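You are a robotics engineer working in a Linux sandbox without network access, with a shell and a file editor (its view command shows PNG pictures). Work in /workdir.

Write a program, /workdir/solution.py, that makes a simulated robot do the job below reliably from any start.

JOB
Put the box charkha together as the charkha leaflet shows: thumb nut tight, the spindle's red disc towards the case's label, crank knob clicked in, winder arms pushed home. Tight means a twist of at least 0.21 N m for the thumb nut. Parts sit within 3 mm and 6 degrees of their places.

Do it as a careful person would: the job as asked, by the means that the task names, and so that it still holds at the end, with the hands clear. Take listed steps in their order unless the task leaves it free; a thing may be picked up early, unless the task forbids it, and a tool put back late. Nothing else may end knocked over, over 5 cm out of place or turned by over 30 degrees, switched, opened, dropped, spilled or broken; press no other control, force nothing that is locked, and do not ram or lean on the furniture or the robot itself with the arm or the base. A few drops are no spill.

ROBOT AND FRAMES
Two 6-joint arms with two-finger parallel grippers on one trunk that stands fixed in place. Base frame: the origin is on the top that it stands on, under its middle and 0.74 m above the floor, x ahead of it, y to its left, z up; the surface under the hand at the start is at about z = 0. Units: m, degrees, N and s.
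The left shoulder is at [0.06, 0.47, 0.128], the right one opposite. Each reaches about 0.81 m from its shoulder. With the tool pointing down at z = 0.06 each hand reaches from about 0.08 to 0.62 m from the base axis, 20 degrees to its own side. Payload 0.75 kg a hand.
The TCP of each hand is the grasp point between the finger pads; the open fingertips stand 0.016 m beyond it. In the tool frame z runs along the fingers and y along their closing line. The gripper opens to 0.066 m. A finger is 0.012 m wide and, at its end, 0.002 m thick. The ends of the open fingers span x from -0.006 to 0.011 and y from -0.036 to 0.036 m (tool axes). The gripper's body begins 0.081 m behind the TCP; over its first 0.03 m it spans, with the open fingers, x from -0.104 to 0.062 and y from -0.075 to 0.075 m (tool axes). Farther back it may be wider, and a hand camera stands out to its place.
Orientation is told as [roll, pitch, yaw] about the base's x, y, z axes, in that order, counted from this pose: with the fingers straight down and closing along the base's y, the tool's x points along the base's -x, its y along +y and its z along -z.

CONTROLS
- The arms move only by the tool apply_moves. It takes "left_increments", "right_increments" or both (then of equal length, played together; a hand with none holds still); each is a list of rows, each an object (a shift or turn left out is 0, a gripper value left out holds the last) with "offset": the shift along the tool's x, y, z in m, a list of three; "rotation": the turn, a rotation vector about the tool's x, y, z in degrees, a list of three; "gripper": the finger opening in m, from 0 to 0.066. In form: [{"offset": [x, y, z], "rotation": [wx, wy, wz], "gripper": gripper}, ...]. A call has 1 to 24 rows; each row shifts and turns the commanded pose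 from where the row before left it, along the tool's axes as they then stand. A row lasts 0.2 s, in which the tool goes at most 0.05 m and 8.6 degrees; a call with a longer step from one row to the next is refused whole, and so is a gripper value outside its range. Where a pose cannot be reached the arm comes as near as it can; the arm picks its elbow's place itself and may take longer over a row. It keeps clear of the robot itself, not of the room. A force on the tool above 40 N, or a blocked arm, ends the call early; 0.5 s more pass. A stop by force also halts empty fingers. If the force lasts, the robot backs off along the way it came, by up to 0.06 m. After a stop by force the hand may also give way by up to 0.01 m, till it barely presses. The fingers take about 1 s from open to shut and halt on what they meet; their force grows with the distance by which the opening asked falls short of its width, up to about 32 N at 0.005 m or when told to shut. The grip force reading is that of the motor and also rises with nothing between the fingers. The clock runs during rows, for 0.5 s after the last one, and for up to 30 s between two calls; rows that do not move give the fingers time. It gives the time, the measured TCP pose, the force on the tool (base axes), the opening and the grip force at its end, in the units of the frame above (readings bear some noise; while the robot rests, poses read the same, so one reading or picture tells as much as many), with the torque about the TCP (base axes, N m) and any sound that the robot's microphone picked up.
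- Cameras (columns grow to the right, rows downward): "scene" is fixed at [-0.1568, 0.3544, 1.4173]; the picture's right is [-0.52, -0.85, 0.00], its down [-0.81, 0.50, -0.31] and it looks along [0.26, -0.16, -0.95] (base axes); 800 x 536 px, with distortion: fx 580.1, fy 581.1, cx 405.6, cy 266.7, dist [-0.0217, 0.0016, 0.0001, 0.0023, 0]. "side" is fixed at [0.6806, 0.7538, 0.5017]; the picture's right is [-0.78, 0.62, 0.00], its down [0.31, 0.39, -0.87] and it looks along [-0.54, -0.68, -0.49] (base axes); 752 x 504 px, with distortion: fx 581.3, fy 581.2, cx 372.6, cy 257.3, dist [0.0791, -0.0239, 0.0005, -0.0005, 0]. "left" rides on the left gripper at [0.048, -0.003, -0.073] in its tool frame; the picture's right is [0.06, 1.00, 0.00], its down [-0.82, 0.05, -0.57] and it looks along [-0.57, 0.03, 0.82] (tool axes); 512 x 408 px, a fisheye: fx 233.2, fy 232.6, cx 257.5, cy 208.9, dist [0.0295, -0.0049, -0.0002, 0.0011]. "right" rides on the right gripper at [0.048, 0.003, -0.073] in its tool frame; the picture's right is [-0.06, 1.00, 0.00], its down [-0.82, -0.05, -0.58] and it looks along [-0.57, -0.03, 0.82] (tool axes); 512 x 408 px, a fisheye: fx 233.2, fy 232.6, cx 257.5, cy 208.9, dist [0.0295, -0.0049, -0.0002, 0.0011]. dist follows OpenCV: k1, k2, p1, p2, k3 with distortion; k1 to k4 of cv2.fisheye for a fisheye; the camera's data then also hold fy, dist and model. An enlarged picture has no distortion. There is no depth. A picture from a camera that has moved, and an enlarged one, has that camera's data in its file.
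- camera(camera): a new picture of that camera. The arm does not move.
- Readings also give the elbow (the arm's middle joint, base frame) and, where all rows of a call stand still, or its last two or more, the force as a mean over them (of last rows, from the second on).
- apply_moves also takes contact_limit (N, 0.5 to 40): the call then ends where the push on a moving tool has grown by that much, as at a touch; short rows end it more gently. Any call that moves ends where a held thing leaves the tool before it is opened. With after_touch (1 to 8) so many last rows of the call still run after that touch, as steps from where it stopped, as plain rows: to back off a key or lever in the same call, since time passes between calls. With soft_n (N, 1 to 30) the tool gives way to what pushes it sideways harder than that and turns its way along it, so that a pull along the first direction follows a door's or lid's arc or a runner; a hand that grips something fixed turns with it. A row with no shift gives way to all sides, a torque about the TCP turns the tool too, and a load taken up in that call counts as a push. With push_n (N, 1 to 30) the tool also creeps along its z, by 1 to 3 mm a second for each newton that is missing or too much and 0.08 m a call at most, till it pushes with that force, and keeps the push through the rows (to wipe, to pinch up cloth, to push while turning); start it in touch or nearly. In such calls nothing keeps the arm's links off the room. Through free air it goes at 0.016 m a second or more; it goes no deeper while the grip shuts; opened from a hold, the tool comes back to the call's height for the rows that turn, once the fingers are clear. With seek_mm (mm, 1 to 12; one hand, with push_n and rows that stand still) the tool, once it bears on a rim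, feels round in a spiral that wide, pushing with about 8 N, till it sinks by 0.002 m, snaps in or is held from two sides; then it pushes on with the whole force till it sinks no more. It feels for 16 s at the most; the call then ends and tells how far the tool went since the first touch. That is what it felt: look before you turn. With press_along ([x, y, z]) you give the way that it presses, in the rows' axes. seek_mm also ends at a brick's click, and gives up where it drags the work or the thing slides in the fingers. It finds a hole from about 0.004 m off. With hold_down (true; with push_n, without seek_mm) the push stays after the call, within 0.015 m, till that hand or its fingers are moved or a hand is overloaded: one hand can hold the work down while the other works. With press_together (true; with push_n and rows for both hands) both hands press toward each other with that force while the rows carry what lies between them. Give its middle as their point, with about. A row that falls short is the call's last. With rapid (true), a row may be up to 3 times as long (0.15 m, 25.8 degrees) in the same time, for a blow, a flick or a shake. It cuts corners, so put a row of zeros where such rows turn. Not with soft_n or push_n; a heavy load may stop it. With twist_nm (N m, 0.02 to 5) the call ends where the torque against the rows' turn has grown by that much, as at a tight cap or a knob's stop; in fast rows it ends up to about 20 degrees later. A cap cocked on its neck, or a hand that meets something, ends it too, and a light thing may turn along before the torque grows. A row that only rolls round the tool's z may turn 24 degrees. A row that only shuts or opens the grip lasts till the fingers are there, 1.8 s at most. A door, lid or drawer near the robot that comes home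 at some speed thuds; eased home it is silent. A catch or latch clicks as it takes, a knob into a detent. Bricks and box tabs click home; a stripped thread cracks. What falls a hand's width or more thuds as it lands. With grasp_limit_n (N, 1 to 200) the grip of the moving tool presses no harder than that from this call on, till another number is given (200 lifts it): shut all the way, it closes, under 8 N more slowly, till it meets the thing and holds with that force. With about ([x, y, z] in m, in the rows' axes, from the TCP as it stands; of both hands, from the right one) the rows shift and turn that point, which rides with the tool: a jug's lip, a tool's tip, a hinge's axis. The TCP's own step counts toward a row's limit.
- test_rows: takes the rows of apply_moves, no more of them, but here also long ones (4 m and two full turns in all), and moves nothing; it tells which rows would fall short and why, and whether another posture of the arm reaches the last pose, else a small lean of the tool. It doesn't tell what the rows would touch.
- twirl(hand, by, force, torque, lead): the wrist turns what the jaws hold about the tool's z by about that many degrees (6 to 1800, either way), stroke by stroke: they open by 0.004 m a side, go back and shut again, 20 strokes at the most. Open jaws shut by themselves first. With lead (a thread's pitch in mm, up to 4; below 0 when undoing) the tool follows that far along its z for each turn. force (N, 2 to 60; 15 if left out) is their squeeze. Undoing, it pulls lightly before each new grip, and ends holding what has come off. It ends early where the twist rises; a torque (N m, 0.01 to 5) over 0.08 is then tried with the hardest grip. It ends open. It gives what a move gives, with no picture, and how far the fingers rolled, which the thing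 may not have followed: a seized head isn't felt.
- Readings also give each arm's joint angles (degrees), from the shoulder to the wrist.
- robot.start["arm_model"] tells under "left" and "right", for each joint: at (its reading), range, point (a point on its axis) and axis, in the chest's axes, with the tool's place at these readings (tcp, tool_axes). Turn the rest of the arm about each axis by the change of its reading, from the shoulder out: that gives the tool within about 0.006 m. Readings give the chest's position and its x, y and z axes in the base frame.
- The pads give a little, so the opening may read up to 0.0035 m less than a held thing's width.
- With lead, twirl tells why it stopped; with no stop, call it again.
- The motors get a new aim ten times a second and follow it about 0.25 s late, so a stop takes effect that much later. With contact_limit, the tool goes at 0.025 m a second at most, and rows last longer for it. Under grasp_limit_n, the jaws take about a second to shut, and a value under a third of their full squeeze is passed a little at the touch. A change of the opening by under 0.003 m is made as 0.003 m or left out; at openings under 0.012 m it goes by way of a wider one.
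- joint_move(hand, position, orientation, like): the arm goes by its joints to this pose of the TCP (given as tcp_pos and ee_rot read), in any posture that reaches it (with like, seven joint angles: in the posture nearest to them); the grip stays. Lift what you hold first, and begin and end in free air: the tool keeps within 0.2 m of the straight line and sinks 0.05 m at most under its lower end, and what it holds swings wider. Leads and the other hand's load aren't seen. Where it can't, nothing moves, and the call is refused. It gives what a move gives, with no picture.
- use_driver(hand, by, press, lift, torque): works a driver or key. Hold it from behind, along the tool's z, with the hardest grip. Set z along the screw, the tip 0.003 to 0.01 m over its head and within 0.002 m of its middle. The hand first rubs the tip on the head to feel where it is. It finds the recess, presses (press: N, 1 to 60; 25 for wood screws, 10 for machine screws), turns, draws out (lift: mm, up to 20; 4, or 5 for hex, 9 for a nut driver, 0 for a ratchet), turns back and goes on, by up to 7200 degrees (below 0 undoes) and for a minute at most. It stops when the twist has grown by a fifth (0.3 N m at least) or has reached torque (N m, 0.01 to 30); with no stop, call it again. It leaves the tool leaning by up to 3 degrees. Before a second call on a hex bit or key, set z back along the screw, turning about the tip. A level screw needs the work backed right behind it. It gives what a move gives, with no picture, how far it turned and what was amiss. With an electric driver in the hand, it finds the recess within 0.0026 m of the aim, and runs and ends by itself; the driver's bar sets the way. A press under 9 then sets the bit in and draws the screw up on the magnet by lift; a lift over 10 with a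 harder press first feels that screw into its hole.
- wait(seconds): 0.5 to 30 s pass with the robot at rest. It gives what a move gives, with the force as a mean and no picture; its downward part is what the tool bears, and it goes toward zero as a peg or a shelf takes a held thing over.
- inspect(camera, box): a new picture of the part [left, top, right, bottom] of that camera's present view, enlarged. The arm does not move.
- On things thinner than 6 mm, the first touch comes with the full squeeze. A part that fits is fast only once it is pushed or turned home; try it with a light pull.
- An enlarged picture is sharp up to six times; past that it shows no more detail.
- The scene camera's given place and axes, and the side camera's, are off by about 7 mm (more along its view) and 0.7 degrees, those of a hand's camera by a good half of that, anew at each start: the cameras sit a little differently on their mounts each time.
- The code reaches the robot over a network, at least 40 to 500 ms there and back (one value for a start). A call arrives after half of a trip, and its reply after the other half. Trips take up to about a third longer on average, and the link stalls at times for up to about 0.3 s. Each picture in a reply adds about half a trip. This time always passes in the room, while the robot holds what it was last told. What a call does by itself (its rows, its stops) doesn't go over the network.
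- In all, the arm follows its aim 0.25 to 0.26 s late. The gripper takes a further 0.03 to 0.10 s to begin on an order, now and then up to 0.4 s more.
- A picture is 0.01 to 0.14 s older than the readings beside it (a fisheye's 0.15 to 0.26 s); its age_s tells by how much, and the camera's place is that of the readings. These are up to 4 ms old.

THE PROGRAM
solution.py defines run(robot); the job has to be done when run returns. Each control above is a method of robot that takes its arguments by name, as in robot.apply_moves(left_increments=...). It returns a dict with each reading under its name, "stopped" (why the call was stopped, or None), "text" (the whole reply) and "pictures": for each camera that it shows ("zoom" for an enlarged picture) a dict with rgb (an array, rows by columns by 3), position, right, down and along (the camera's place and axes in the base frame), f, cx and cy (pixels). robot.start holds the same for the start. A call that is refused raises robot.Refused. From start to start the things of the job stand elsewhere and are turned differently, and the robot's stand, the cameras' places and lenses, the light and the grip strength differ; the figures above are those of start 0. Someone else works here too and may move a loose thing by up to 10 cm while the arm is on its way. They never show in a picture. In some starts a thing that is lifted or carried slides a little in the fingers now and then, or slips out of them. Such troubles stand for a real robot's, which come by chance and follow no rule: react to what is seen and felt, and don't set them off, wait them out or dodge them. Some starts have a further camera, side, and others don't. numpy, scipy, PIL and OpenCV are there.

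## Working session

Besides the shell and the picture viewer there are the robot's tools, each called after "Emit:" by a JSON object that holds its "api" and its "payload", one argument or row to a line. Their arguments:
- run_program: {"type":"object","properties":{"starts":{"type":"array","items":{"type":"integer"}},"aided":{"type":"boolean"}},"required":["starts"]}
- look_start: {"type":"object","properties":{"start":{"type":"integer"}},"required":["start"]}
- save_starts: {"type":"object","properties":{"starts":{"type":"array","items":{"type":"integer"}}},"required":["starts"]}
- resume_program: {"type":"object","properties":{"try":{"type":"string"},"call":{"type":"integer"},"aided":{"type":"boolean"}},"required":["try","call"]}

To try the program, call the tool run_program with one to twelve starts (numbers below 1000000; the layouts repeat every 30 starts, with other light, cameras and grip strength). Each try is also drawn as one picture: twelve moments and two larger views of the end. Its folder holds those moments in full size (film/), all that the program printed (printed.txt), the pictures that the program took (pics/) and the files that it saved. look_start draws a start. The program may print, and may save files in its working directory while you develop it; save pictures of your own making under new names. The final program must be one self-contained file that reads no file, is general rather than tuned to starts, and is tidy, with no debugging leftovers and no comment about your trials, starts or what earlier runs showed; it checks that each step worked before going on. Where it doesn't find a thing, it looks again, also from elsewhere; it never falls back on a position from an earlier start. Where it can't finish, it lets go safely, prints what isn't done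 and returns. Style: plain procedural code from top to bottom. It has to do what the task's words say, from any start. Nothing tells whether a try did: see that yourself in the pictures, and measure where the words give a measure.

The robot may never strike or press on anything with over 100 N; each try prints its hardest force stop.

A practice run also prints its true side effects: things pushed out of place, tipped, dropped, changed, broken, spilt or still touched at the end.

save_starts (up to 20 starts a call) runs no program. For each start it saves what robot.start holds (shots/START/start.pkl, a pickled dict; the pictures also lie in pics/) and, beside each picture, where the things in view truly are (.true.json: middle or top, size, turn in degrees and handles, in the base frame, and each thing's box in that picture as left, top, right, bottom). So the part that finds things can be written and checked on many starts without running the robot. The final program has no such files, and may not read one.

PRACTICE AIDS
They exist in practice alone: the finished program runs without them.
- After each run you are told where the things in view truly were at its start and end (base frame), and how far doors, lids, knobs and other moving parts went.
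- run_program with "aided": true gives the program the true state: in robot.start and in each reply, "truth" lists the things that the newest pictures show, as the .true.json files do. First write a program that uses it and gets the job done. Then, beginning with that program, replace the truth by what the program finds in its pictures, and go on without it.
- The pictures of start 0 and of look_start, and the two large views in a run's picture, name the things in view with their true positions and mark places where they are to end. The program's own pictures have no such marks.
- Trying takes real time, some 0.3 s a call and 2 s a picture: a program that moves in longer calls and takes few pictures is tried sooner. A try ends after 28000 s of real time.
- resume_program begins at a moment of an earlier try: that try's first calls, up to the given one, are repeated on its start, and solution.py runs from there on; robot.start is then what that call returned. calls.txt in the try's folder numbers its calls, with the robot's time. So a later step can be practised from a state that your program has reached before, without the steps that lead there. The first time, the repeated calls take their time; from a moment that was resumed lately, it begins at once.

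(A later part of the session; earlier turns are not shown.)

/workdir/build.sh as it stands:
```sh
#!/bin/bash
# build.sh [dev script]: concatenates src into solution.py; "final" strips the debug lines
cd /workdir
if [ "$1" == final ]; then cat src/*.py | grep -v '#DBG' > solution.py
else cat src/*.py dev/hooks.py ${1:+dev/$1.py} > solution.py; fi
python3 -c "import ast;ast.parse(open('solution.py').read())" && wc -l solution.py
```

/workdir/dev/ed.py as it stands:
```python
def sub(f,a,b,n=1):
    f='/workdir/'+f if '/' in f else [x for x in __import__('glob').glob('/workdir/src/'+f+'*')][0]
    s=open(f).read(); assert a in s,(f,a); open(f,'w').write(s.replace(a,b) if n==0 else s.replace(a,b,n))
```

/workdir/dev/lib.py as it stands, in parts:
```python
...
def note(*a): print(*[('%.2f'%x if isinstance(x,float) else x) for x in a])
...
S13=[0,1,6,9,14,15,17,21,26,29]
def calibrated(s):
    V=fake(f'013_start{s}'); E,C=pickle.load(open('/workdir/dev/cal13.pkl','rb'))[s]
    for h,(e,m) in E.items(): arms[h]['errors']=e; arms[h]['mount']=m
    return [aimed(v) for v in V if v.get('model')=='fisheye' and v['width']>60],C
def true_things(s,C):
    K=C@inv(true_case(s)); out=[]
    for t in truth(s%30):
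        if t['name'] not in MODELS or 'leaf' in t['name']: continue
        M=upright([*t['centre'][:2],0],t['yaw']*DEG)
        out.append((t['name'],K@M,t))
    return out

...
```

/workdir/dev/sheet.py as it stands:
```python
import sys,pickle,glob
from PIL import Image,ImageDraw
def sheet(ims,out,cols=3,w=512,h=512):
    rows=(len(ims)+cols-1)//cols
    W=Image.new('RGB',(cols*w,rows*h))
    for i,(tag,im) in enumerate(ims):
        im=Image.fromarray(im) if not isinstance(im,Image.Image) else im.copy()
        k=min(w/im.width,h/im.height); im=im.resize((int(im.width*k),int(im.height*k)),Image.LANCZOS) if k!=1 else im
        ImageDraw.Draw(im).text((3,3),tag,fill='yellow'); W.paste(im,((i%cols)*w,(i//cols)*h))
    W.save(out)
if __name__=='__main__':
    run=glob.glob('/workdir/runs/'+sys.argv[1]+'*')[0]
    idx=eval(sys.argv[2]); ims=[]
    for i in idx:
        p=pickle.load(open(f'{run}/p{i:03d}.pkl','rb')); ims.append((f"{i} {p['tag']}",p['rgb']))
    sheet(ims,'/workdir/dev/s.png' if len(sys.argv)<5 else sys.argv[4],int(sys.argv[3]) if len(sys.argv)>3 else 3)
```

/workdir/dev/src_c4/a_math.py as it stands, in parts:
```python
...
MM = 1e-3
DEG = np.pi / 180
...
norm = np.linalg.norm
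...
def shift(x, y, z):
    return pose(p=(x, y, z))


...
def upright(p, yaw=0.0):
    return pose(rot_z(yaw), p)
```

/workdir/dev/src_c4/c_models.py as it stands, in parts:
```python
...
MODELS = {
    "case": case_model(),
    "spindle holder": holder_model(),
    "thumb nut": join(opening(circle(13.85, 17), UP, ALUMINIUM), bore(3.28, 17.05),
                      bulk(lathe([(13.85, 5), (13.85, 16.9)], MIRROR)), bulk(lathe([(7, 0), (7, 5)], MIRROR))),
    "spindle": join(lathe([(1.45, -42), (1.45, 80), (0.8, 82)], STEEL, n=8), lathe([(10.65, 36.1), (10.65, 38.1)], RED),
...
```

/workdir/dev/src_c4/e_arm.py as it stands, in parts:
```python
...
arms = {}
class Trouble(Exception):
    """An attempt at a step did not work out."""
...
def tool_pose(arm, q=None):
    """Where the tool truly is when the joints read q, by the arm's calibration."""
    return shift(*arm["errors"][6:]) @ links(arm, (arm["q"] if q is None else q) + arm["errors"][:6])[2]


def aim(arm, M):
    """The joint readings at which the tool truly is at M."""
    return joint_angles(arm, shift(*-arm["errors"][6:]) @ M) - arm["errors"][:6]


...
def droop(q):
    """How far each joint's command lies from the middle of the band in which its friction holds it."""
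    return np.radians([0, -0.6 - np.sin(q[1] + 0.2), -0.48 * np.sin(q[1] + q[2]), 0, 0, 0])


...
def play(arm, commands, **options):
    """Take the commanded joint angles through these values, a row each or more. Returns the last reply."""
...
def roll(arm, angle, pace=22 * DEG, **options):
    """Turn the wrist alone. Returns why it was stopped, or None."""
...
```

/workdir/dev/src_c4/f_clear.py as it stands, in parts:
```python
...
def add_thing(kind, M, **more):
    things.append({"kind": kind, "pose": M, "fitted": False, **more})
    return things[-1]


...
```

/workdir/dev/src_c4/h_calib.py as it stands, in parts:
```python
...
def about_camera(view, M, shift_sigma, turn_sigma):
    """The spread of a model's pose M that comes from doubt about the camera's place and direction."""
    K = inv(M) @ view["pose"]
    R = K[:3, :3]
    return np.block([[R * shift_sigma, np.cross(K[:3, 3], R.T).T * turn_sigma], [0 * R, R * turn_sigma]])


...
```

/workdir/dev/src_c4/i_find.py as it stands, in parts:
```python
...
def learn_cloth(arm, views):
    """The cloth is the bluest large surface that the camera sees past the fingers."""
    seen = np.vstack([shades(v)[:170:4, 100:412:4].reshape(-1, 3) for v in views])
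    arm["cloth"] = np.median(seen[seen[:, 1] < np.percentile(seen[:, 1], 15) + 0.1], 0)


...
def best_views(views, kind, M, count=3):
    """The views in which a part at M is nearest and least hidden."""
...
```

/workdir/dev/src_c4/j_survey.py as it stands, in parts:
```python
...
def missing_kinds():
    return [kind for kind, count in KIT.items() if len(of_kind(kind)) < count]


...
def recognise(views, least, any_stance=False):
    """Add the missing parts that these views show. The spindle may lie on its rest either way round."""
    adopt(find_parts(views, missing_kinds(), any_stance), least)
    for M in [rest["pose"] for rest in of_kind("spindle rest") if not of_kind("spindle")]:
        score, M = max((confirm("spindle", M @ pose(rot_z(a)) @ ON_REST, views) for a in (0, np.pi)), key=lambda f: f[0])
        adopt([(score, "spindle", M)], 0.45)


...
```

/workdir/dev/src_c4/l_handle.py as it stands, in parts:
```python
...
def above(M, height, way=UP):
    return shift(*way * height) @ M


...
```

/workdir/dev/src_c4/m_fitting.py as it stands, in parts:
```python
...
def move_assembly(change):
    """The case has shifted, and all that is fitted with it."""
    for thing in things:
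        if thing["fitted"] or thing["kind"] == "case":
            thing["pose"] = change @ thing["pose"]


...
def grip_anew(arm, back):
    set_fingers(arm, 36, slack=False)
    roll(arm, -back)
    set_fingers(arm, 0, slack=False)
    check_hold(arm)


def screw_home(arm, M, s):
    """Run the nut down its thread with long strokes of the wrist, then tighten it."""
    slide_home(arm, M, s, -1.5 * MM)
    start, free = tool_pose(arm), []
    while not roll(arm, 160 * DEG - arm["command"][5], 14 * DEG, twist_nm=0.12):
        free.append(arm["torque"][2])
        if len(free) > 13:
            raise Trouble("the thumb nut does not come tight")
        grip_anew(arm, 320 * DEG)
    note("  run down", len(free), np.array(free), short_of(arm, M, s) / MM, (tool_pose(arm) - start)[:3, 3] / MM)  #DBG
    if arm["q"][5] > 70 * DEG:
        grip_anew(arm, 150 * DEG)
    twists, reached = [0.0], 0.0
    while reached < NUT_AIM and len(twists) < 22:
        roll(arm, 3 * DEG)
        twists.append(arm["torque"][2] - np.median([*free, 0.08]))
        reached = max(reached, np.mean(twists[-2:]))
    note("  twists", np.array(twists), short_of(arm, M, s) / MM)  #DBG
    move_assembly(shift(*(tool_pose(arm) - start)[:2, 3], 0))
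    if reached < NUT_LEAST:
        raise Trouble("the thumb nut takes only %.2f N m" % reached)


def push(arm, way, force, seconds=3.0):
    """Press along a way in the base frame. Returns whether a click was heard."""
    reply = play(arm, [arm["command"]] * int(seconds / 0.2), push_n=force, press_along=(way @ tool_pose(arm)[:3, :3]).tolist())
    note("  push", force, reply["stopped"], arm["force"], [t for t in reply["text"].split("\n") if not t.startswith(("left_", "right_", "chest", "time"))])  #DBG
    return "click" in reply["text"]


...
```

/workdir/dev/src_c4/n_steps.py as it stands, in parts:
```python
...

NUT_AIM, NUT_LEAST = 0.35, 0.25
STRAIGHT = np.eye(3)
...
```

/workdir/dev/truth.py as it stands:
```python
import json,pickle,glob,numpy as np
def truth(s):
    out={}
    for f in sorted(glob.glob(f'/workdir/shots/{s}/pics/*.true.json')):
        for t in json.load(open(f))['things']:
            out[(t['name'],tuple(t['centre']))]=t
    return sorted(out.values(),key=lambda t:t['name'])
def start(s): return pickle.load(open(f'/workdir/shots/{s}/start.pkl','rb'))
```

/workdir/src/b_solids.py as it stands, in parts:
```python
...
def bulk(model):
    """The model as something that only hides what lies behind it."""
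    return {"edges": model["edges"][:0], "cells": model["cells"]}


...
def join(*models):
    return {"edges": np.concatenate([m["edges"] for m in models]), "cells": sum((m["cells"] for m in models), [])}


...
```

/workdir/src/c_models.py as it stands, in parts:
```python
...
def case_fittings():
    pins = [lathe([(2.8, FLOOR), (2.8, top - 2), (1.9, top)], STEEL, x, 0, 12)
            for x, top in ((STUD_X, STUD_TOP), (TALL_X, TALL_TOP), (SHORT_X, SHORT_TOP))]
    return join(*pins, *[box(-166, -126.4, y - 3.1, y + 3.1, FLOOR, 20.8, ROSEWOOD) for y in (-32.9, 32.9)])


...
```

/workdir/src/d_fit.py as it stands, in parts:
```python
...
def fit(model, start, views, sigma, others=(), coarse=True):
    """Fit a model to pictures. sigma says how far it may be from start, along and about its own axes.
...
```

```bash
cd /workdir/dev && cat > t_find.py <<'E'
from lib import *
for s in (eval(sys.argv[1]) if len(sys.argv)>1 else S13):
    t0=time.time()
    W,C=calibrated(s)
    for h in arms: learn_cloth(arms[h],[v for v in W if v['arm']==h])
    add_thing("mast", np.eye(4)); add_thing("case",C)
    for arm in arms.values(): add_thing("arm base", shift(*arm["shoulder"][:2], 0))
    ori=[np.mean([fit(case_fittings(), M, [view], about_camera(view, M, MM, 0.2 * DEG), [(bulk(MODELS["case"]), M)])[1] for view in best_views(W, "case", M, 8)]) for M in (C,C@upright((0,0,0),np.pi))]
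    log=[]; note=lambda *a: log.append(a)
    for least in (0.6,0.52): recognise(W,least)
    T=true_things(s,C); out=[]
    for _,k,sc,p,tilt in log:
        m=[norm(P[:2,3]-p[:2]) for (n,P,t) in T if n==k]
        out.append('%s %.2f %s'%(k.split()[-1][:5],sc,'%.0f'%(min(m)*1e3) if m else '?'))
    print(s,'%.0fs'%(time.time()-t0),np.round(ori,2),' | '.join(out),'MISSING',missing_kinds())
E
python3 t_find.py "S13[:5]" > /tmp/a.txt & python3 t_find.py "S13[5:]"; wait; cat /tmp/a.txt
```

```text
found small wheel 0.95 [ 0.26 -0.31  0.  ] 0.00
found thumb nut 0.93 [ 0.39 -0.17 -0.  ] 0.00
found large wheel 0.92 [ 0.08 -0.27  0.  ] 0.01
found winder hub 0.91 [ 0.4   0.29 -0.  ] 0.01
found winder arm 0.85 [0.28 0.32 0.  ] 0.00
found winder arm 0.84 [0.02 0.12 0.  ] 0.00
found winder arm 0.82 [ 0.09 -0.08  0.  ] 0.00
found brass bush 0.81 [ 0.38  0.04 -0.  ] 0.00
found knob block 0.79 [ 0.41 -0.05  0.  ] 0.00
found spindle holder 0.79 [0.44 0.18 0.  ] 0.00
found brass bush 0.76 [ 0.14 -0.02 -0.  ] 0.00
found winder arm 0.73 [0.5  0.33 0.  ] 0.00
found spindle rest 0.72 [ 0.44  0.04 -0.  ] 0.01
found spindle 0.90 [0.44 0.04 0.02] 89.99
found crank knob 0.81 [ 0.39 -0.1   0.01] 86.35
15 16s [0.89 0.24]  MISSING []
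found thumb nut 1.00 [ 0.49 -0.27 -0.  ] 0.00
found knob block 0.94 [ 0.44 -0.1  -0.  ] 0.01
found large wheel 0.93 [ 0.12 -0.3   0.  ] 0.00
found crank knob 0.90 [0.47 0.17 0.01] 86.35
found spindle holder 0.89 [ 0.06  0.15 -0.  ] 0.00
found winder arm 0.89 [0.02 0.27 0.  ] 0.00
found winder arm 0.86 [0.45 0.29 0.  ] 0.00
found small wheel 0.85 [ 0.41 -0.2   0.  ] 0.01
found brass bush 0.85 [ 0.38 -0.12 -0.  ] 0.00
found spindle rest 0.80 [ 0.4   0.03 -0.  ] 0.00
found brass bush 0.78 [ 0.34 -0.34 -0.  ] 0.00
found winder arm 0.75 [0.24 0.37 0.  ] 0.00
found winder hub 0.74 [ 0.31  0.29 -0.  ] 0.00
found winder arm 0.74 [ 0.33  0.44 -0.  ] 0.00
found spindle 0.89 [0.4  0.03 0.02] 90.00
17 14s [0.87 0.25]  MISSING []
found thumb nut 1.00 [ 0.42 -0.11 -0.  ] 0.00
found knob block 0.92 [ 0.49 -0.05 -0.  ] 0.00
found small wheel 0.87 [ 0.49 -0.27  0.  ] 0.01
found large wheel 0.85 [ 0.24 -0.22  0.  ] 0.01
found winder hub 0.82 [ 0.41  0.45 -0.  ] 0.00
found brass bush 0.81 [ 0.49  0.06 -0.  ] 0.00
found spindle holder 0.80 [0.44 0.28 0.  ] 0.00
found spindle rest 0.80 [ 0.45  0.13 -0.  ] 0.00
found brass bush 0.77 [ 0.49  0.01 -0.  ] 0.00
found crank knob 0.74 [ 0.42 -0.05  0.01] 86.35
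found winder arm 0.74 [0.58 0.4  0.  ] 0.00
found winder arm 0.73 [0.17 0.29 0.  ] 0.00
found winder arm 0.73 [0.35 0.36 0.  ] 0.00
found winder arm 0.65 [0.21 0.41 0.  ] 0.00
found spindle 0.87 [0.45 0.13 0.02] 90.00
21 19s [0.92 0.25]  MISSING []
found large wheel 0.95 [ 0.05 -0.25  0.  ] 0.01
found small wheel 0.91 [ 0.46 -0.23 -0.  ] 0.00
found knob block 0.91 [ 0.44 -0.09 -0.  ] 0.00
found winder hub 0.89 [ 0.52  0.34 -0.  ] 0.00
found thumb nut 0.86 [ 0.37 -0.1  -0.  ] 0.00
found winder arm 0.83 [0.16 0.3  0.  ] 0.00
found spindle holder 0.79 [ 0.02  0.2  -0.  ] 0.00
found brass bush 0.79 [ 0.39 -0.33 -0.  ] 0.00
found winder arm 0.78 [0.29 0.36 0.  ] 0.00
found crank knob 0.74 [ 0.35 -0.29  0.01] 86.35
found brass bush 0.73 [ 0.27 -0.24 -0.  ] 0.00
found spindle rest 0.73 [ 0.43  0.04 -0.  ] 0.00
found winder arm 0.63 [0.41 0.35 0.  ] 0.00
found winder arm 0.61 [0.41 0.2  0.  ] 0.00
found spindle 0.81 [0.43 0.04 0.02] 90.00
26 18s [0.88 0.2 ]  MISSING []
found knob block 0.98 [ 0.44 -0.09 -0.  ] 0.00
found small wheel 0.94 [ 0.48 -0.27 -0.  ] 0.01
found large wheel 0.94 [ 0.28 -0.3  -0.  ] 0.03
found brass bush 0.91 [ 0.44 -0.18 -0.  ] 0.00
found crank knob 0.91 [ 0.14 -0.12  0.01] 86.35
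found brass bush 0.88 [ 0.37 -0.15 -0.  ] 0.00
found spindle holder 0.86 [-0.    0.27 -0.  ] 0.00
found thumb nut 0.81 [ 0.44 -0.37 -0.  ] 0.00
found spindle rest 0.78 [ 0.38  0.07 -0.  ] 0.01
found winder hub 0.78 [ 0.4   0.21 -0.  ] 0.00
found winder arm 0.73 [0.17 0.35 0.  ] 0.00
found winder arm 0.73 [0.4  0.42 0.  ] 0.00
found winder arm 0.71 [0.46 0.15 0.  ] 0.00
found winder arm 0.66 [0.37 0.33 0.  ] 0.00
found spindle 0.83 [0.38 0.07 0.02] 90.00
29 17s [0.87 0.23]  MISSING []
found thumb nut 1.00 [ 0.09 -0.09 -0.  ] 0.00
found knob block 0.95 [ 0.43 -0.1   0.  ] 0.01
found winder hub 0.92 [ 0.4   0.39 -0.  ] 0.01
found large wheel 0.91 [ 0.25 -0.27  0.  ] 0.02
found winder arm 0.89 [0.03 0.34 0.  ] 0.00
found winder arm 0.85 [0.2  0.33 0.  ] 0.00
found small wheel 0.85 [ 0.44 -0.33  0.  ] 0.01
found brass bush 0.82 [ 0.37 -0.19 -0.  ] 0.00
found winder arm 0.81 [0.03 0.11 0.  ] 0.00
found spindle holder 0.81 [ 0.42  0.23 -0.  ] 0.01
found spindle rest 0.80 [ 0.38  0.02 -0.  ] 0.00
found crank knob 0.71 [0.45 0.   0.01] 86.35
found brass bush 0.69 [ 0.08  0.07 -0.  ] 0.00
found winder arm 0.65 [0.14 0.07 0.  ] 0.00
found spindle 0.87 [0.38 0.02 0.02] 90.00
0 15s [0.87 0.23]  MISSING []
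found knob block 0.93 [ 0.49  0.05 -0.  ] 0.00
found thumb nut 0.91 [ 0.18  0.09 -0.  ] 0.00
found small wheel 0.91 [ 0.38 -0.12 -0.  ] 0.01
found large wheel 0.90 [ 0.15 -0.12  0.  ] 0.00
found winder hub 0.82 [ 0.49  0.48 -0.  ] 0.01
found crank knob 0.81 [0.43 0.1  0.01] 86.36
found spindle holder 0.80 [0.45 0.35 0.  ] 0.00
found winder arm 0.80 [0.28 0.47 0.  ] 0.00
found brass bush 0.75 [ 0.51  0.17 -0.  ] 0.00
found spindle rest 0.73 [ 0.43  0.18 -0.  ] 0.00
found brass bush 0.70 [ 0.13  0.15 -0.  ] 0.00
found winder arm 0.68 [0.2  0.54 0.  ] 0.00
found winder arm 0.63 [0.4 0.6 0. ] 0.00
found spindle 0.82 [0.43 0.18 0.02] 90.00
found winder arm 0.58 [0.48 0.57 0.  ] 0.00
1 24s [0.88 0.26]  MISSING []
found thumb nut 1.00 [ 0.16  0.02 -0.  ] 0.00
found knob block 0.98 [ 0.49 -0.04 -0.  ] 0.00
found brass bush 0.91 [ 0.09  0.08 -0.  ] 0.00
found large wheel 0.91 [ 0.2  -0.21  0.  ] 0.01
found brass bush 0.90 [ 0.42 -0.09 -0.  ] 0.00
found winder hub 0.89 [ 0.43  0.37 -0.  ] 0.00
found small wheel 0.88 [ 0.36 -0.24  0.  ] 0.00
found crank knob 0.86 [0.38 0.04 0.01] 86.35
found winder arm 0.81 [0.51 0.16 0.  ] 0.00
found spindle holder 0.80 [ 0.44  0.27 -0.  ] 0.00
found spindle rest 0.80 [ 0.46  0.06 -0.  ] 0.00
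found winder arm 0.77 [0.31 0.34 0.  ] 0.00
found winder arm 0.76 [0.54 0.39 0.  ] 0.00
found winder arm 0.70 [0.21 0.4  0.  ] 0.00
found spindle 0.89 [0.46 0.06 0.02] 90.00
6 20s [0.86 0.22]  MISSING []
found large wheel 0.95 [ 0.22 -0.28  0.  ] 0.01
found knob block 0.94 [ 0.49 -0.1  -0.  ] 0.00
found brass bush 0.93 [ 0.47 -0.17 -0.  ] 0.00
found small wheel 0.93 [ 0.38 -0.25  0.  ] 0.00
found winder arm 0.93 [0.13 0.06 0.  ] 0.00
found winder hub 0.92 [ 0.34  0.44 -0.  ] 0.01
found winder arm 0.87 [0.52 0.32 0.  ] 0.00
found spindle holder 0.85 [ 0.44  0.24 -0.  ] 0.00
found winder arm 0.84 [0.1  0.27 0.  ] 0.00
found brass bush 0.82 [ 0.14 -0.08 -0.  ] 0.00
found spindle rest 0.81 [ 0.46  0.05 -0.  ] 0.00
found crank knob 0.81 [ 0.38 -0.32  0.01] 86.36
found winder arm 0.72 [0.29 0.34 0.  ] 0.00
found thumb nut 0.70 [ 0.59 -0.26 -0.  ] 0.00
found spindle 0.83 [0.46 0.05 0.02] 90.00
9 16s [0.88 0.23]  MISSING []
found thumb nut 1.00 [ 0.17  0.   -0.  ] 0.00
found knob block 0.98 [ 0.49 -0.04 -0.  ] 0.00
found small wheel 0.94 [ 0.45 -0.2   0.  ] 0.01
found brass bush 0.91 [ 0.24 -0.19 -0.  ] 0.00
found large wheel 0.90 [ 0.11 -0.24  0.  ] 0.02
found crank knob 0.86 [ 0.21 -0.07  0.01] 86.36
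found winder arm 0.83 [0.3  0.35 0.  ] 0.00
found spindle holder 0.82 [0.46 0.23 0.  ] 0.00
found winder hub 0.81 [ 0.49  0.38 -0.  ] 0.01
found spindle rest 0.80 [ 0.42  0.02 -0.  ] 0.00
found winder arm 0.76 [0.37 0.36 0.  ] 0.00
found brass bush 0.69 [ 0.16  0.08 -0.  ] 0.00
found winder arm 0.67 [0.34 0.48 0.  ] 0.00
found winder arm 0.63 [0.23 0.36 0.  ] 0.00
found spindle 0.81 [0.42 0.02 0.02] 90.00
14 17s [0.87 0.25]  MISSING []
```

```bash
cd /workdir/dev && python3 - <<'E'
from ed import sub
import re
f='/workdir/src/m_fitting.py'; s=open(f).read()
a=s.index('def screw_home'); b=s.index('def push(arm')
s=s[:a]+'''def hover_at(arm, M):
    """Set the command so that the tool stays at M as the joints' friction lets go, whatever the wrist's roll."""
    q = np.r_[aim(arm, M)[:5], arm["command"][5]]
    play(arm, [q + droop(q)] * 2)


def tighten(arm, idle):
    """Turn on in small steps till the twist is enough or the fingers slip. Returns the twist that was reached."""
    if arm["q"][5] > 100 * DEG:
        grip_anew(arm, 150 * DEG)
    twists, reached = [0.0], 0.0
    while len(twists) < (18 if reached > 0.08 else 7) and reached < NUT_AIM and twists[-1] > reached - 0.12:
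        roll(arm, 3 * DEG)
        twists.append(arm["torque"][2] - idle)
        reached = max(reached, np.mean(twists[-2:]))
    note("  twists", np.array(twists), idle)  #DBG
    return reached


def screw_home(arm, M, s):
    """Run the nut down its thread with long strokes of the wrist, then tighten it."""
    M, start, idle, reached = above(M, 2 * MM), tool_pose(arm), [0.08], 0.0
    hover_at(arm, M)
    for _ in range(16):
        if roll(arm, 160 * DEG - arm["command"][5], 14 * DEG, twist_nm=0.15):
            hover_at(arm, M)
            reached = tighten(arm, np.median(idle))
            if reached > NUT_LEAST:
                break
        else:
            idle.append(arm["torque"][2])
            grip_anew(arm, 320 * DEG)
        note("    stroke", (tool_pose(arm) - M)[:3, 3] / MM, idle[-1], arm["width"])  #DBG
    move_assembly(shift(*(tool_pose(arm) - start)[:2, 3], 0))
    if reached <= NUT_LEAST:
        raise Trouble("the thumb nut takes only %.2f N m" % reached)


'''+s[b:]
open(f,'w').write(s)
sub('n_','NUT_AIM, NUT_LEAST = 0.35, 0.25','NUT_AIM, NUT_LEAST = 0.32, 0.25')
E
cd .. && ./build.sh x_a
```

```text
1961 solution.py
```

Emit:
{"api": "run_program", "payload": {
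  "starts": [14,19,21,28,6,17]
}}

```text
start 14: the program ran to its end; ended at 354 s after 198 calls; force stops 0; side effects: none; picture: runs/021_start14/film.png
truly, at the start (base frame, m): brass bush middle [0.158, 0.079, 0.006], turned 163.0 degrees; brass bush middle [0.243, -0.192, 0.006], turned -85.0 degrees; large wheel middle [0.108, -0.241, 0.016], turned -138.0 degrees; small wheel middle [0.451, -0.205, 0.02], turned -8.0 degrees; spindle holder middle [0.469, 0.229, 0.023], turned 97.0 degrees; spindle middle [0.429, 0.033, 0.021], turned 168.0 degrees; winder hub middle [0.497, 0.374, 0.021], turned -169.0 degrees; winder arm middle [0.234, 0.354, 0.02], turned -140.0 degrees; winder arm middle [0.345, 0.478, 0.02], turned -178.0 degrees; winder arm middle [0.303, 0.347, 0.02], turned 101.0 degrees; winder arm middle [0.381, 0.357, 0.02], turned -151.0 degrees; crank knob middle [0.191, -0.078, 0.009], turned 8.0 degrees; thumb nut middle [0.167, 0.003, 0.009], turned 130.0 degrees; spindle rest middle [0.425, 0.013, 0.013], turned -102.0 degrees; charkha case middle [0.3, 0.08, 0.043], turned -90.0 degrees; knob block middle [0.49, -0.045, 0.01], turned -90.0 degrees
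truly, at the end (base frame, m): brass bush middle [0.158, 0.079, 0.006], turned 163.0 degrees; brass bush middle [0.243, -0.192, 0.006], turned -85.0 degrees; large wheel middle [0.108, -0.241, 0.016], turned -138.0 degrees; small wheel middle [0.451, -0.205, 0.02], turned -8.0 degrees; spindle holder middle [0.302, 0.211, 0.04], turned -91.0 degrees; spindle middle [0.283, 0.237, 0.052], turned -91.0 degrees; winder hub middle [0.497, 0.374, 0.021], turned -169.0 degrees; winder arm middle [0.234, 0.354, 0.02], turned -140.0 degrees; winder arm middle [0.345, 0.478, 0.02], turned -178.0 degrees; winder arm middle [0.303, 0.347, 0.02], turned 101.0 degrees; winder arm middle [0.381, 0.357, 0.02], turned -151.0 degrees; crank knob middle [0.191, -0.078, 0.009], turned 8.0 degrees; thumb nut middle [0.302, 0.19, 0.037], turned 130.0 degrees; charkha case middle [0.301, 0.082, 0.043], turned -91.0 degrees; dobby lag middle [0.335, -0.484, 0.009], turned 0.0 degrees; dobby lag middle [0.335, -0.428, 0.009], turned 0.0 degrees

start 19: the program ran to its end; ended at 166 s after 98 calls; force stops 0; side effects: none; picture: runs/021_start19/film.png
truly, at the start (base frame, m): brass bush middle [0.156, 0.067, 0.006], turned 5.0 degrees; brass bush middle [0.557, -0.274, 0.006], turned -142.0 degrees; large wheel middle [0.227, -0.232, 0.016], turned 164.0 degrees; small wheel middle [0.44, -0.216, 0.02], turned -86.0 degrees; spindle holder middle [0.455, 0.231, 0.023], turned -64.0 degrees; spindle middle [0.462, 0.094, 0.021], turned -163.0 degrees; winder hub middle [0.472, 0.37, 0.021], turned 146.0 degrees; winder arm middle [0.203, 0.4, 0.02], turned 25.0 degrees; winder arm middle [0.299, 0.362, 0.02], turned -107.0 degrees; winder arm middle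 [0.123, 0.224, 0.02], turned -138.0 degrees; winder arm middle [0.357, 0.349, 0.02], turned 89.0 degrees; crank knob middle [0.401, -0.125, 0.009], turned -155.0 degrees; thumb nut middle [0.451, -0.113, 0.009], turned -146.0 degrees; knob block middle [0.49, -0.045, 0.01], turned -90.0 degrees; charkha case middle [0.3, 0.08, 0.043], turned -90.0 degrees; spindle rest middle [0.469, 0.075, 0.013], turned -73.0 degrees
truly, at the end (base frame, m): brass bush middle [0.156, 0.067, 0.006], turned 5.0 degrees; brass bush middle [0.557, -0.274, 0.006], turned -142.0 degrees; large wheel middle [0.227, -0.232, 0.016], turned 164.0 degrees; small wheel middle [0.44, -0.216, 0.02], turned -86.0 degrees; spindle holder middle [0.3, 0.21, 0.04], turned -90.0 degrees; spindle middle [0.462, 0.094, 0.021], turned -163.0 degrees; winder hub middle [0.472, 0.37, 0.021], turned 146.0 degrees; winder arm middle [0.203, 0.4, 0.02], turned 25.0 degrees; winder arm middle [0.299, 0.362, 0.02], turned -107.0 degrees; winder arm middle [0.123, 0.224, 0.02], turned -138.0 degrees; winder arm middle [0.357, 0.349, 0.02], turned 89.0 degrees; crank knob middle [0.401, -0.125, 0.009], turned -155.0 degrees; thumb nut middle [0.461, -0.043, 0.014], turned 177.0 degrees; charkha case middle [0.3, 0.08, 0.043], turned -90.0 degrees; spindle rest middle [0.469, 0.075, 0.013], turned -73.0 degrees; knob block middle [0.495, -0.045, 0.01], turned -92.0 degrees

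start 21: the program ran to its end; ended at 233 s after 164 calls; force stops 0; side effects: bc small is still touched; picture: runs/021_start21/film.png
truly, at the start (base frame, m): brass bush middle [0.493, 0.015, 0.006], turned 41.0 degrees; brass bush middle [0.487, 0.065, 0.006], turned 120.0 degrees; large wheel middle [0.249, -0.222, 0.016], turned 169.0 degrees; small wheel middle [0.498, -0.268, 0.02], turned 69.0 degrees; spindle holder middle [0.438, 0.286, 0.023], turned 176.0 degrees; spindle middle [0.458, 0.156, 0.021], turned 171.0 degrees; winder hub middle [0.403, 0.456, 0.021], turned -176.0 degrees; winder arm middle [0.346, 0.361, 0.02], turned -84.0 degrees; winder arm middle [0.164, 0.292, 0.02], turned 179.0 degrees; winder arm middle [0.575, 0.407, 0.02], turned -66.0 degrees; winder arm middle [0.208, 0.411, 0.02], turned 90.0 degrees; crank knob middle [0.441, -0.043, 0.009], turned 112.0 degrees; thumb nut middle [0.429, -0.112, 0.009], turned -156.0 degrees; knob block middle [0.49, -0.045, 0.01], turned -90.0 degrees; charkha case middle [0.3, 0.08, 0.043], turned -90.0 degrees; spindle rest middle [0.455, 0.136, 0.013], turned -99.0 degrees
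truly, at the end (base frame, m): brass bush middle [0.3, -0.025, 0.023], turned -5.0 degrees; brass bush middle [0.3, 0.102, 0.023], turned 165.0 degrees; large wheel middle [0.249, -0.222, 0.016], turned 169.0 degrees; small wheel middle [0.3, 0.102, 0.055], turned 98.0 degrees; spindle holder middle [0.438, 0.286, 0.023], turned 176.0 degrees; spindle middle [0.458, 0.156, 0.021], turned 171.0 degrees; winder hub middle [0.403, 0.456, 0.021], turned -176.0 degrees; winder arm middle [0.346, 0.361, 0.02], turned -84.0 degrees; winder arm middle [0.164, 0.292, 0.02], turned 179.0 degrees; winder arm middle [0.575, 0.407, 0.02], turned -66.0 degrees; winder arm middle [0.208, 0.411, 0.02], turned 90.0 degrees; crank knob middle [0.441, -0.043, 0.009], turned 112.0 degrees; thumb nut middle [0.429, -0.112, 0.009], turned -156.0 degrees; charkha case middle [0.3, 0.08, 0.043], turned -90.0 degrees; spindle rest middle [0.455, 0.136, 0.013], turned -99.0 degrees; knob block middle [0.49, -0.045, 0.01], turned -90.0 degrees

start 28: the program ran to its end; ended at 531 s after 310 calls; force stops 0; side effects: none; picture: runs/021_start28/film.png
truly, at the start (base frame, m): brass bush middle [0.503, 0.185, 0.006], turned 113.0 degrees; brass bush middle [0.351, -0.228, 0.006], turned -39.0 degrees; large wheel middle [0.235, -0.269, 0.016], turned -67.0 degrees; small wheel middle [0.495, -0.327, 0.02], turned -177.0 degrees; spindle holder middle [0.46, 0.27, 0.023], turned -136.0 degrees; spindle middle [0.427, 0.068, 0.021], turned 173.0 degrees; winder hub middle [0.346, 0.346, 0.021], turned -98.0 degrees; winder arm middle [0.197, 0.329, 0.02], turned 77.0 degrees; winder arm middle [0.437, 0.395, 0.02], turned -17.0 degrees; winder arm middle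 [0.501, 0.099, 0.02], turned -56.0 degrees; winder arm middle [0.178, 0.187, 0.02], turned -113.0 degrees; crank knob middle [0.477, -0.141, 0.009], turned -111.0 degrees; thumb nut middle [0.453, -0.237, 0.009], turned 80.0 degrees; charkha case middle [0.3, 0.03, 0.043], turned -90.0 degrees; knob block middle [0.476, -0.097, 0.01], turned -103.0 degrees; spindle rest middle [0.425, 0.048, 0.013], turned -97.0 degrees
truly, at the end (base frame, m): brass bush middle [0.302, 0.044, 0.023], turned 142.0 degrees; brass bush middle [0.302, -0.083, 0.023], turned -26.0 degrees; large wheel middle [0.302, -0.083, 0.045], turned -133.0 degrees; small wheel middle [0.302, 0.043, 0.049], turned -145.0 degrees; spindle holder middle [0.536, 0.283, 0.023], turned -143.0 degrees; spindle middle [0.427, 0.068, 0.021], turned 173.0 degrees; winder hub middle [0.303, 0.043, 0.09], turned 179.0 degrees; winder arm middle [0.197, 0.329, 0.02], turned 77.0 degrees; winder arm middle [0.437, 0.395, 0.02], turned -17.0 degrees; winder arm middle [0.303, 0.095, 0.111], turned 89.0 degrees; winder arm middle [0.178, 0.187, 0.02], turned -113.0 degrees; crank knob middle [0.27, -0.119, 0.052], turned -29.0 degrees; thumb nut middle [0.453, -0.237, 0.009], turned 80.0 degrees; charkha case middle [0.303, 0.021, 0.043], turned -90.0 degrees; spindle rest middle [0.425, 0.048, 0.013], turned -97.0 degrees; dobby lag middle [0.335, -0.422, 0.009], turned 0.0 degrees

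start 6: the program ran to its end; ended at 171 s after 100 calls; force stops 0; side effects: none; picture: runs/021_start6/film.png
truly, at the start (base frame, m): brass bush middle [0.091, 0.081, 0.006], turned -163.0 degrees; brass bush middle [0.419, -0.094, 0.006], turned -34.0 degrees; large wheel middle [0.207, -0.211, 0.016], turned -89.0 degrees; small wheel middle [0.364, -0.244, 0.02], turned -76.0 degrees; spindle holder middle [0.448, 0.264, 0.023], turned -111.0 degrees; spindle middle [0.466, 0.072, 0.021], turned -174.0 degrees; winder hub middle [0.433, 0.365, 0.021], turned 108.0 degrees; winder arm middle [0.553, 0.39, 0.02], turned 149.0 degrees; winder arm middle [0.316, 0.34, 0.02], turned -131.0 degrees; winder arm middle [0.215, 0.404, 0.02], turned 98.0 degrees; winder arm middle [0.512, 0.156, 0.02], turned -85.0 degrees; crank knob middle [0.403, 0.022, 0.009], turned 70.0 degrees; thumb nut middle [0.166, 0.023, 0.009], turned 156.0 degrees; dobby lag middle [0.335, -0.484, 0.009], turned 0.0 degrees; dobby lag middle [0.335, -0.428, 0.009], turned 0.0 degrees; dobby lag middle [0.335, -0.54, 0.009], turned 0.0 degrees
truly, at the end (base frame, m): brass bush middle [0.3, 0.102, 0.023], turned -56.0 degrees; brass bush middle [0.411, -0.181, 0.006], turned -36.0 degrees; large wheel middle [0.207, -0.211, 0.016], turned -89.0 degrees; small wheel middle [0.364, -0.244, 0.02], turned -76.0 degrees; spindle holder middle [0.448, 0.264, 0.023], turned -111.0 degrees; spindle middle [0.466, 0.072, 0.021], turned -174.0 degrees; winder hub middle [0.433, 0.365, 0.021], turned 108.0 degrees; winder arm middle [0.553, 0.39, 0.02], turned 149.0 degrees; winder arm middle [0.316, 0.34, 0.02], turned -131.0 degrees; winder arm middle [0.215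, 0.404, 0.02], turned 98.0 degrees; winder arm middle [0.512, 0.156, 0.02], turned -85.0 degrees; crank knob middle [0.403, 0.022, 0.009], turned 70.0 degrees; thumb nut middle [0.166, 0.023, 0.009], turned 156.0 degrees; knob block middle [0.49, -0.045, 0.01], turned -90.0 degrees; spindle rest middle [0.468, 0.052, 0.013], turned -84.0 degrees; charkha case middle [0.3, 0.08, 0.043], turned -90.0 degrees

start 17: the program ran to its end; ended at 192 s after 131 calls; force stops 0; side effects: bc small is still touched; picture: runs/021_start17/film.png
truly, at the start (base frame, m): brass bush middle [0.345, -0.338, 0.006], turned -110.0 degrees; brass bush middle [0.377, -0.123, 0.006], turned -136.0 degrees; large wheel middle [0.124, -0.296, 0.016], turned -54.0 degrees; small wheel middle [0.409, -0.202, 0.02], turned -173.0 degrees; spindle holder middle [0.054, 0.149, 0.023], turned 126.0 degrees; spindle middle [0.409, 0.055, 0.021], turned 156.0 degrees; winder hub middle [0.308, 0.297, 0.021], turned 75.0 degrees; winder arm middle [0.448, 0.292, 0.02], turned -68.0 degrees; winder arm middle [0.24, 0.374, 0.02], turned 9.0 degrees; winder arm middle [0.329, 0.451, 0.02], turned 160.0 degrees; winder arm middle [0.018, 0.266, 0.02], turned 88.0 degrees; crank knob middle [0.455, 0.181, 0.009], turned 43.0 degrees; thumb nut middle [0.495, -0.263, 0.009], turned -86.0 degrees; spindle rest middle [0.401, 0.036, 0.013], turned -114.0 degrees; charkha case middle [0.25, 0.03, 0.043], turned -90.0 degrees; knob block middle [0.44, -0.095, 0.01], turned -90.0 degrees
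truly, at the end (base frame, m): brass bush middle [0.25, -0.075, 0.023], turned -66.0 degrees; brass bush middle [0.25, 0.052, 0.023], turned -106.0 degrees; large wheel middle [0.124, -0.296, 0.016], turned -54.0 degrees; small wheel middle [0.249, 0.051, 0.106], turned -128.0 degrees; spindle holder middle [0.054, 0.149, 0.023], turned 126.0 degrees; spindle middle [0.409, 0.055, 0.021], turned 156.0 degrees; winder hub middle [0.308, 0.297, 0.021], turned 75.0 degrees; winder arm middle [0.448, 0.292, 0.02], turned -68.0 degrees; winder arm middle [0.24, 0.374, 0.02], turned 9.0 degrees; winder arm middle [0.329, 0.451, 0.02], turned 160.0 degrees; winder arm middle [0.018, 0.266, 0.02], turned 88.0 degrees; crank knob middle [0.455, 0.181, 0.009], turned 43.0 degrees; thumb nut middle [0.495, -0.263, 0.009], turned -86.0 degrees; charkha case middle [0.25, 0.03, 0.043], turned -90.0 degrees; spindle rest middle [0.401, 0.036, 0.013], turned -114.0 degrees; knob block middle [0.44, -0.095, 0.01], turned -90.0 degrees
```

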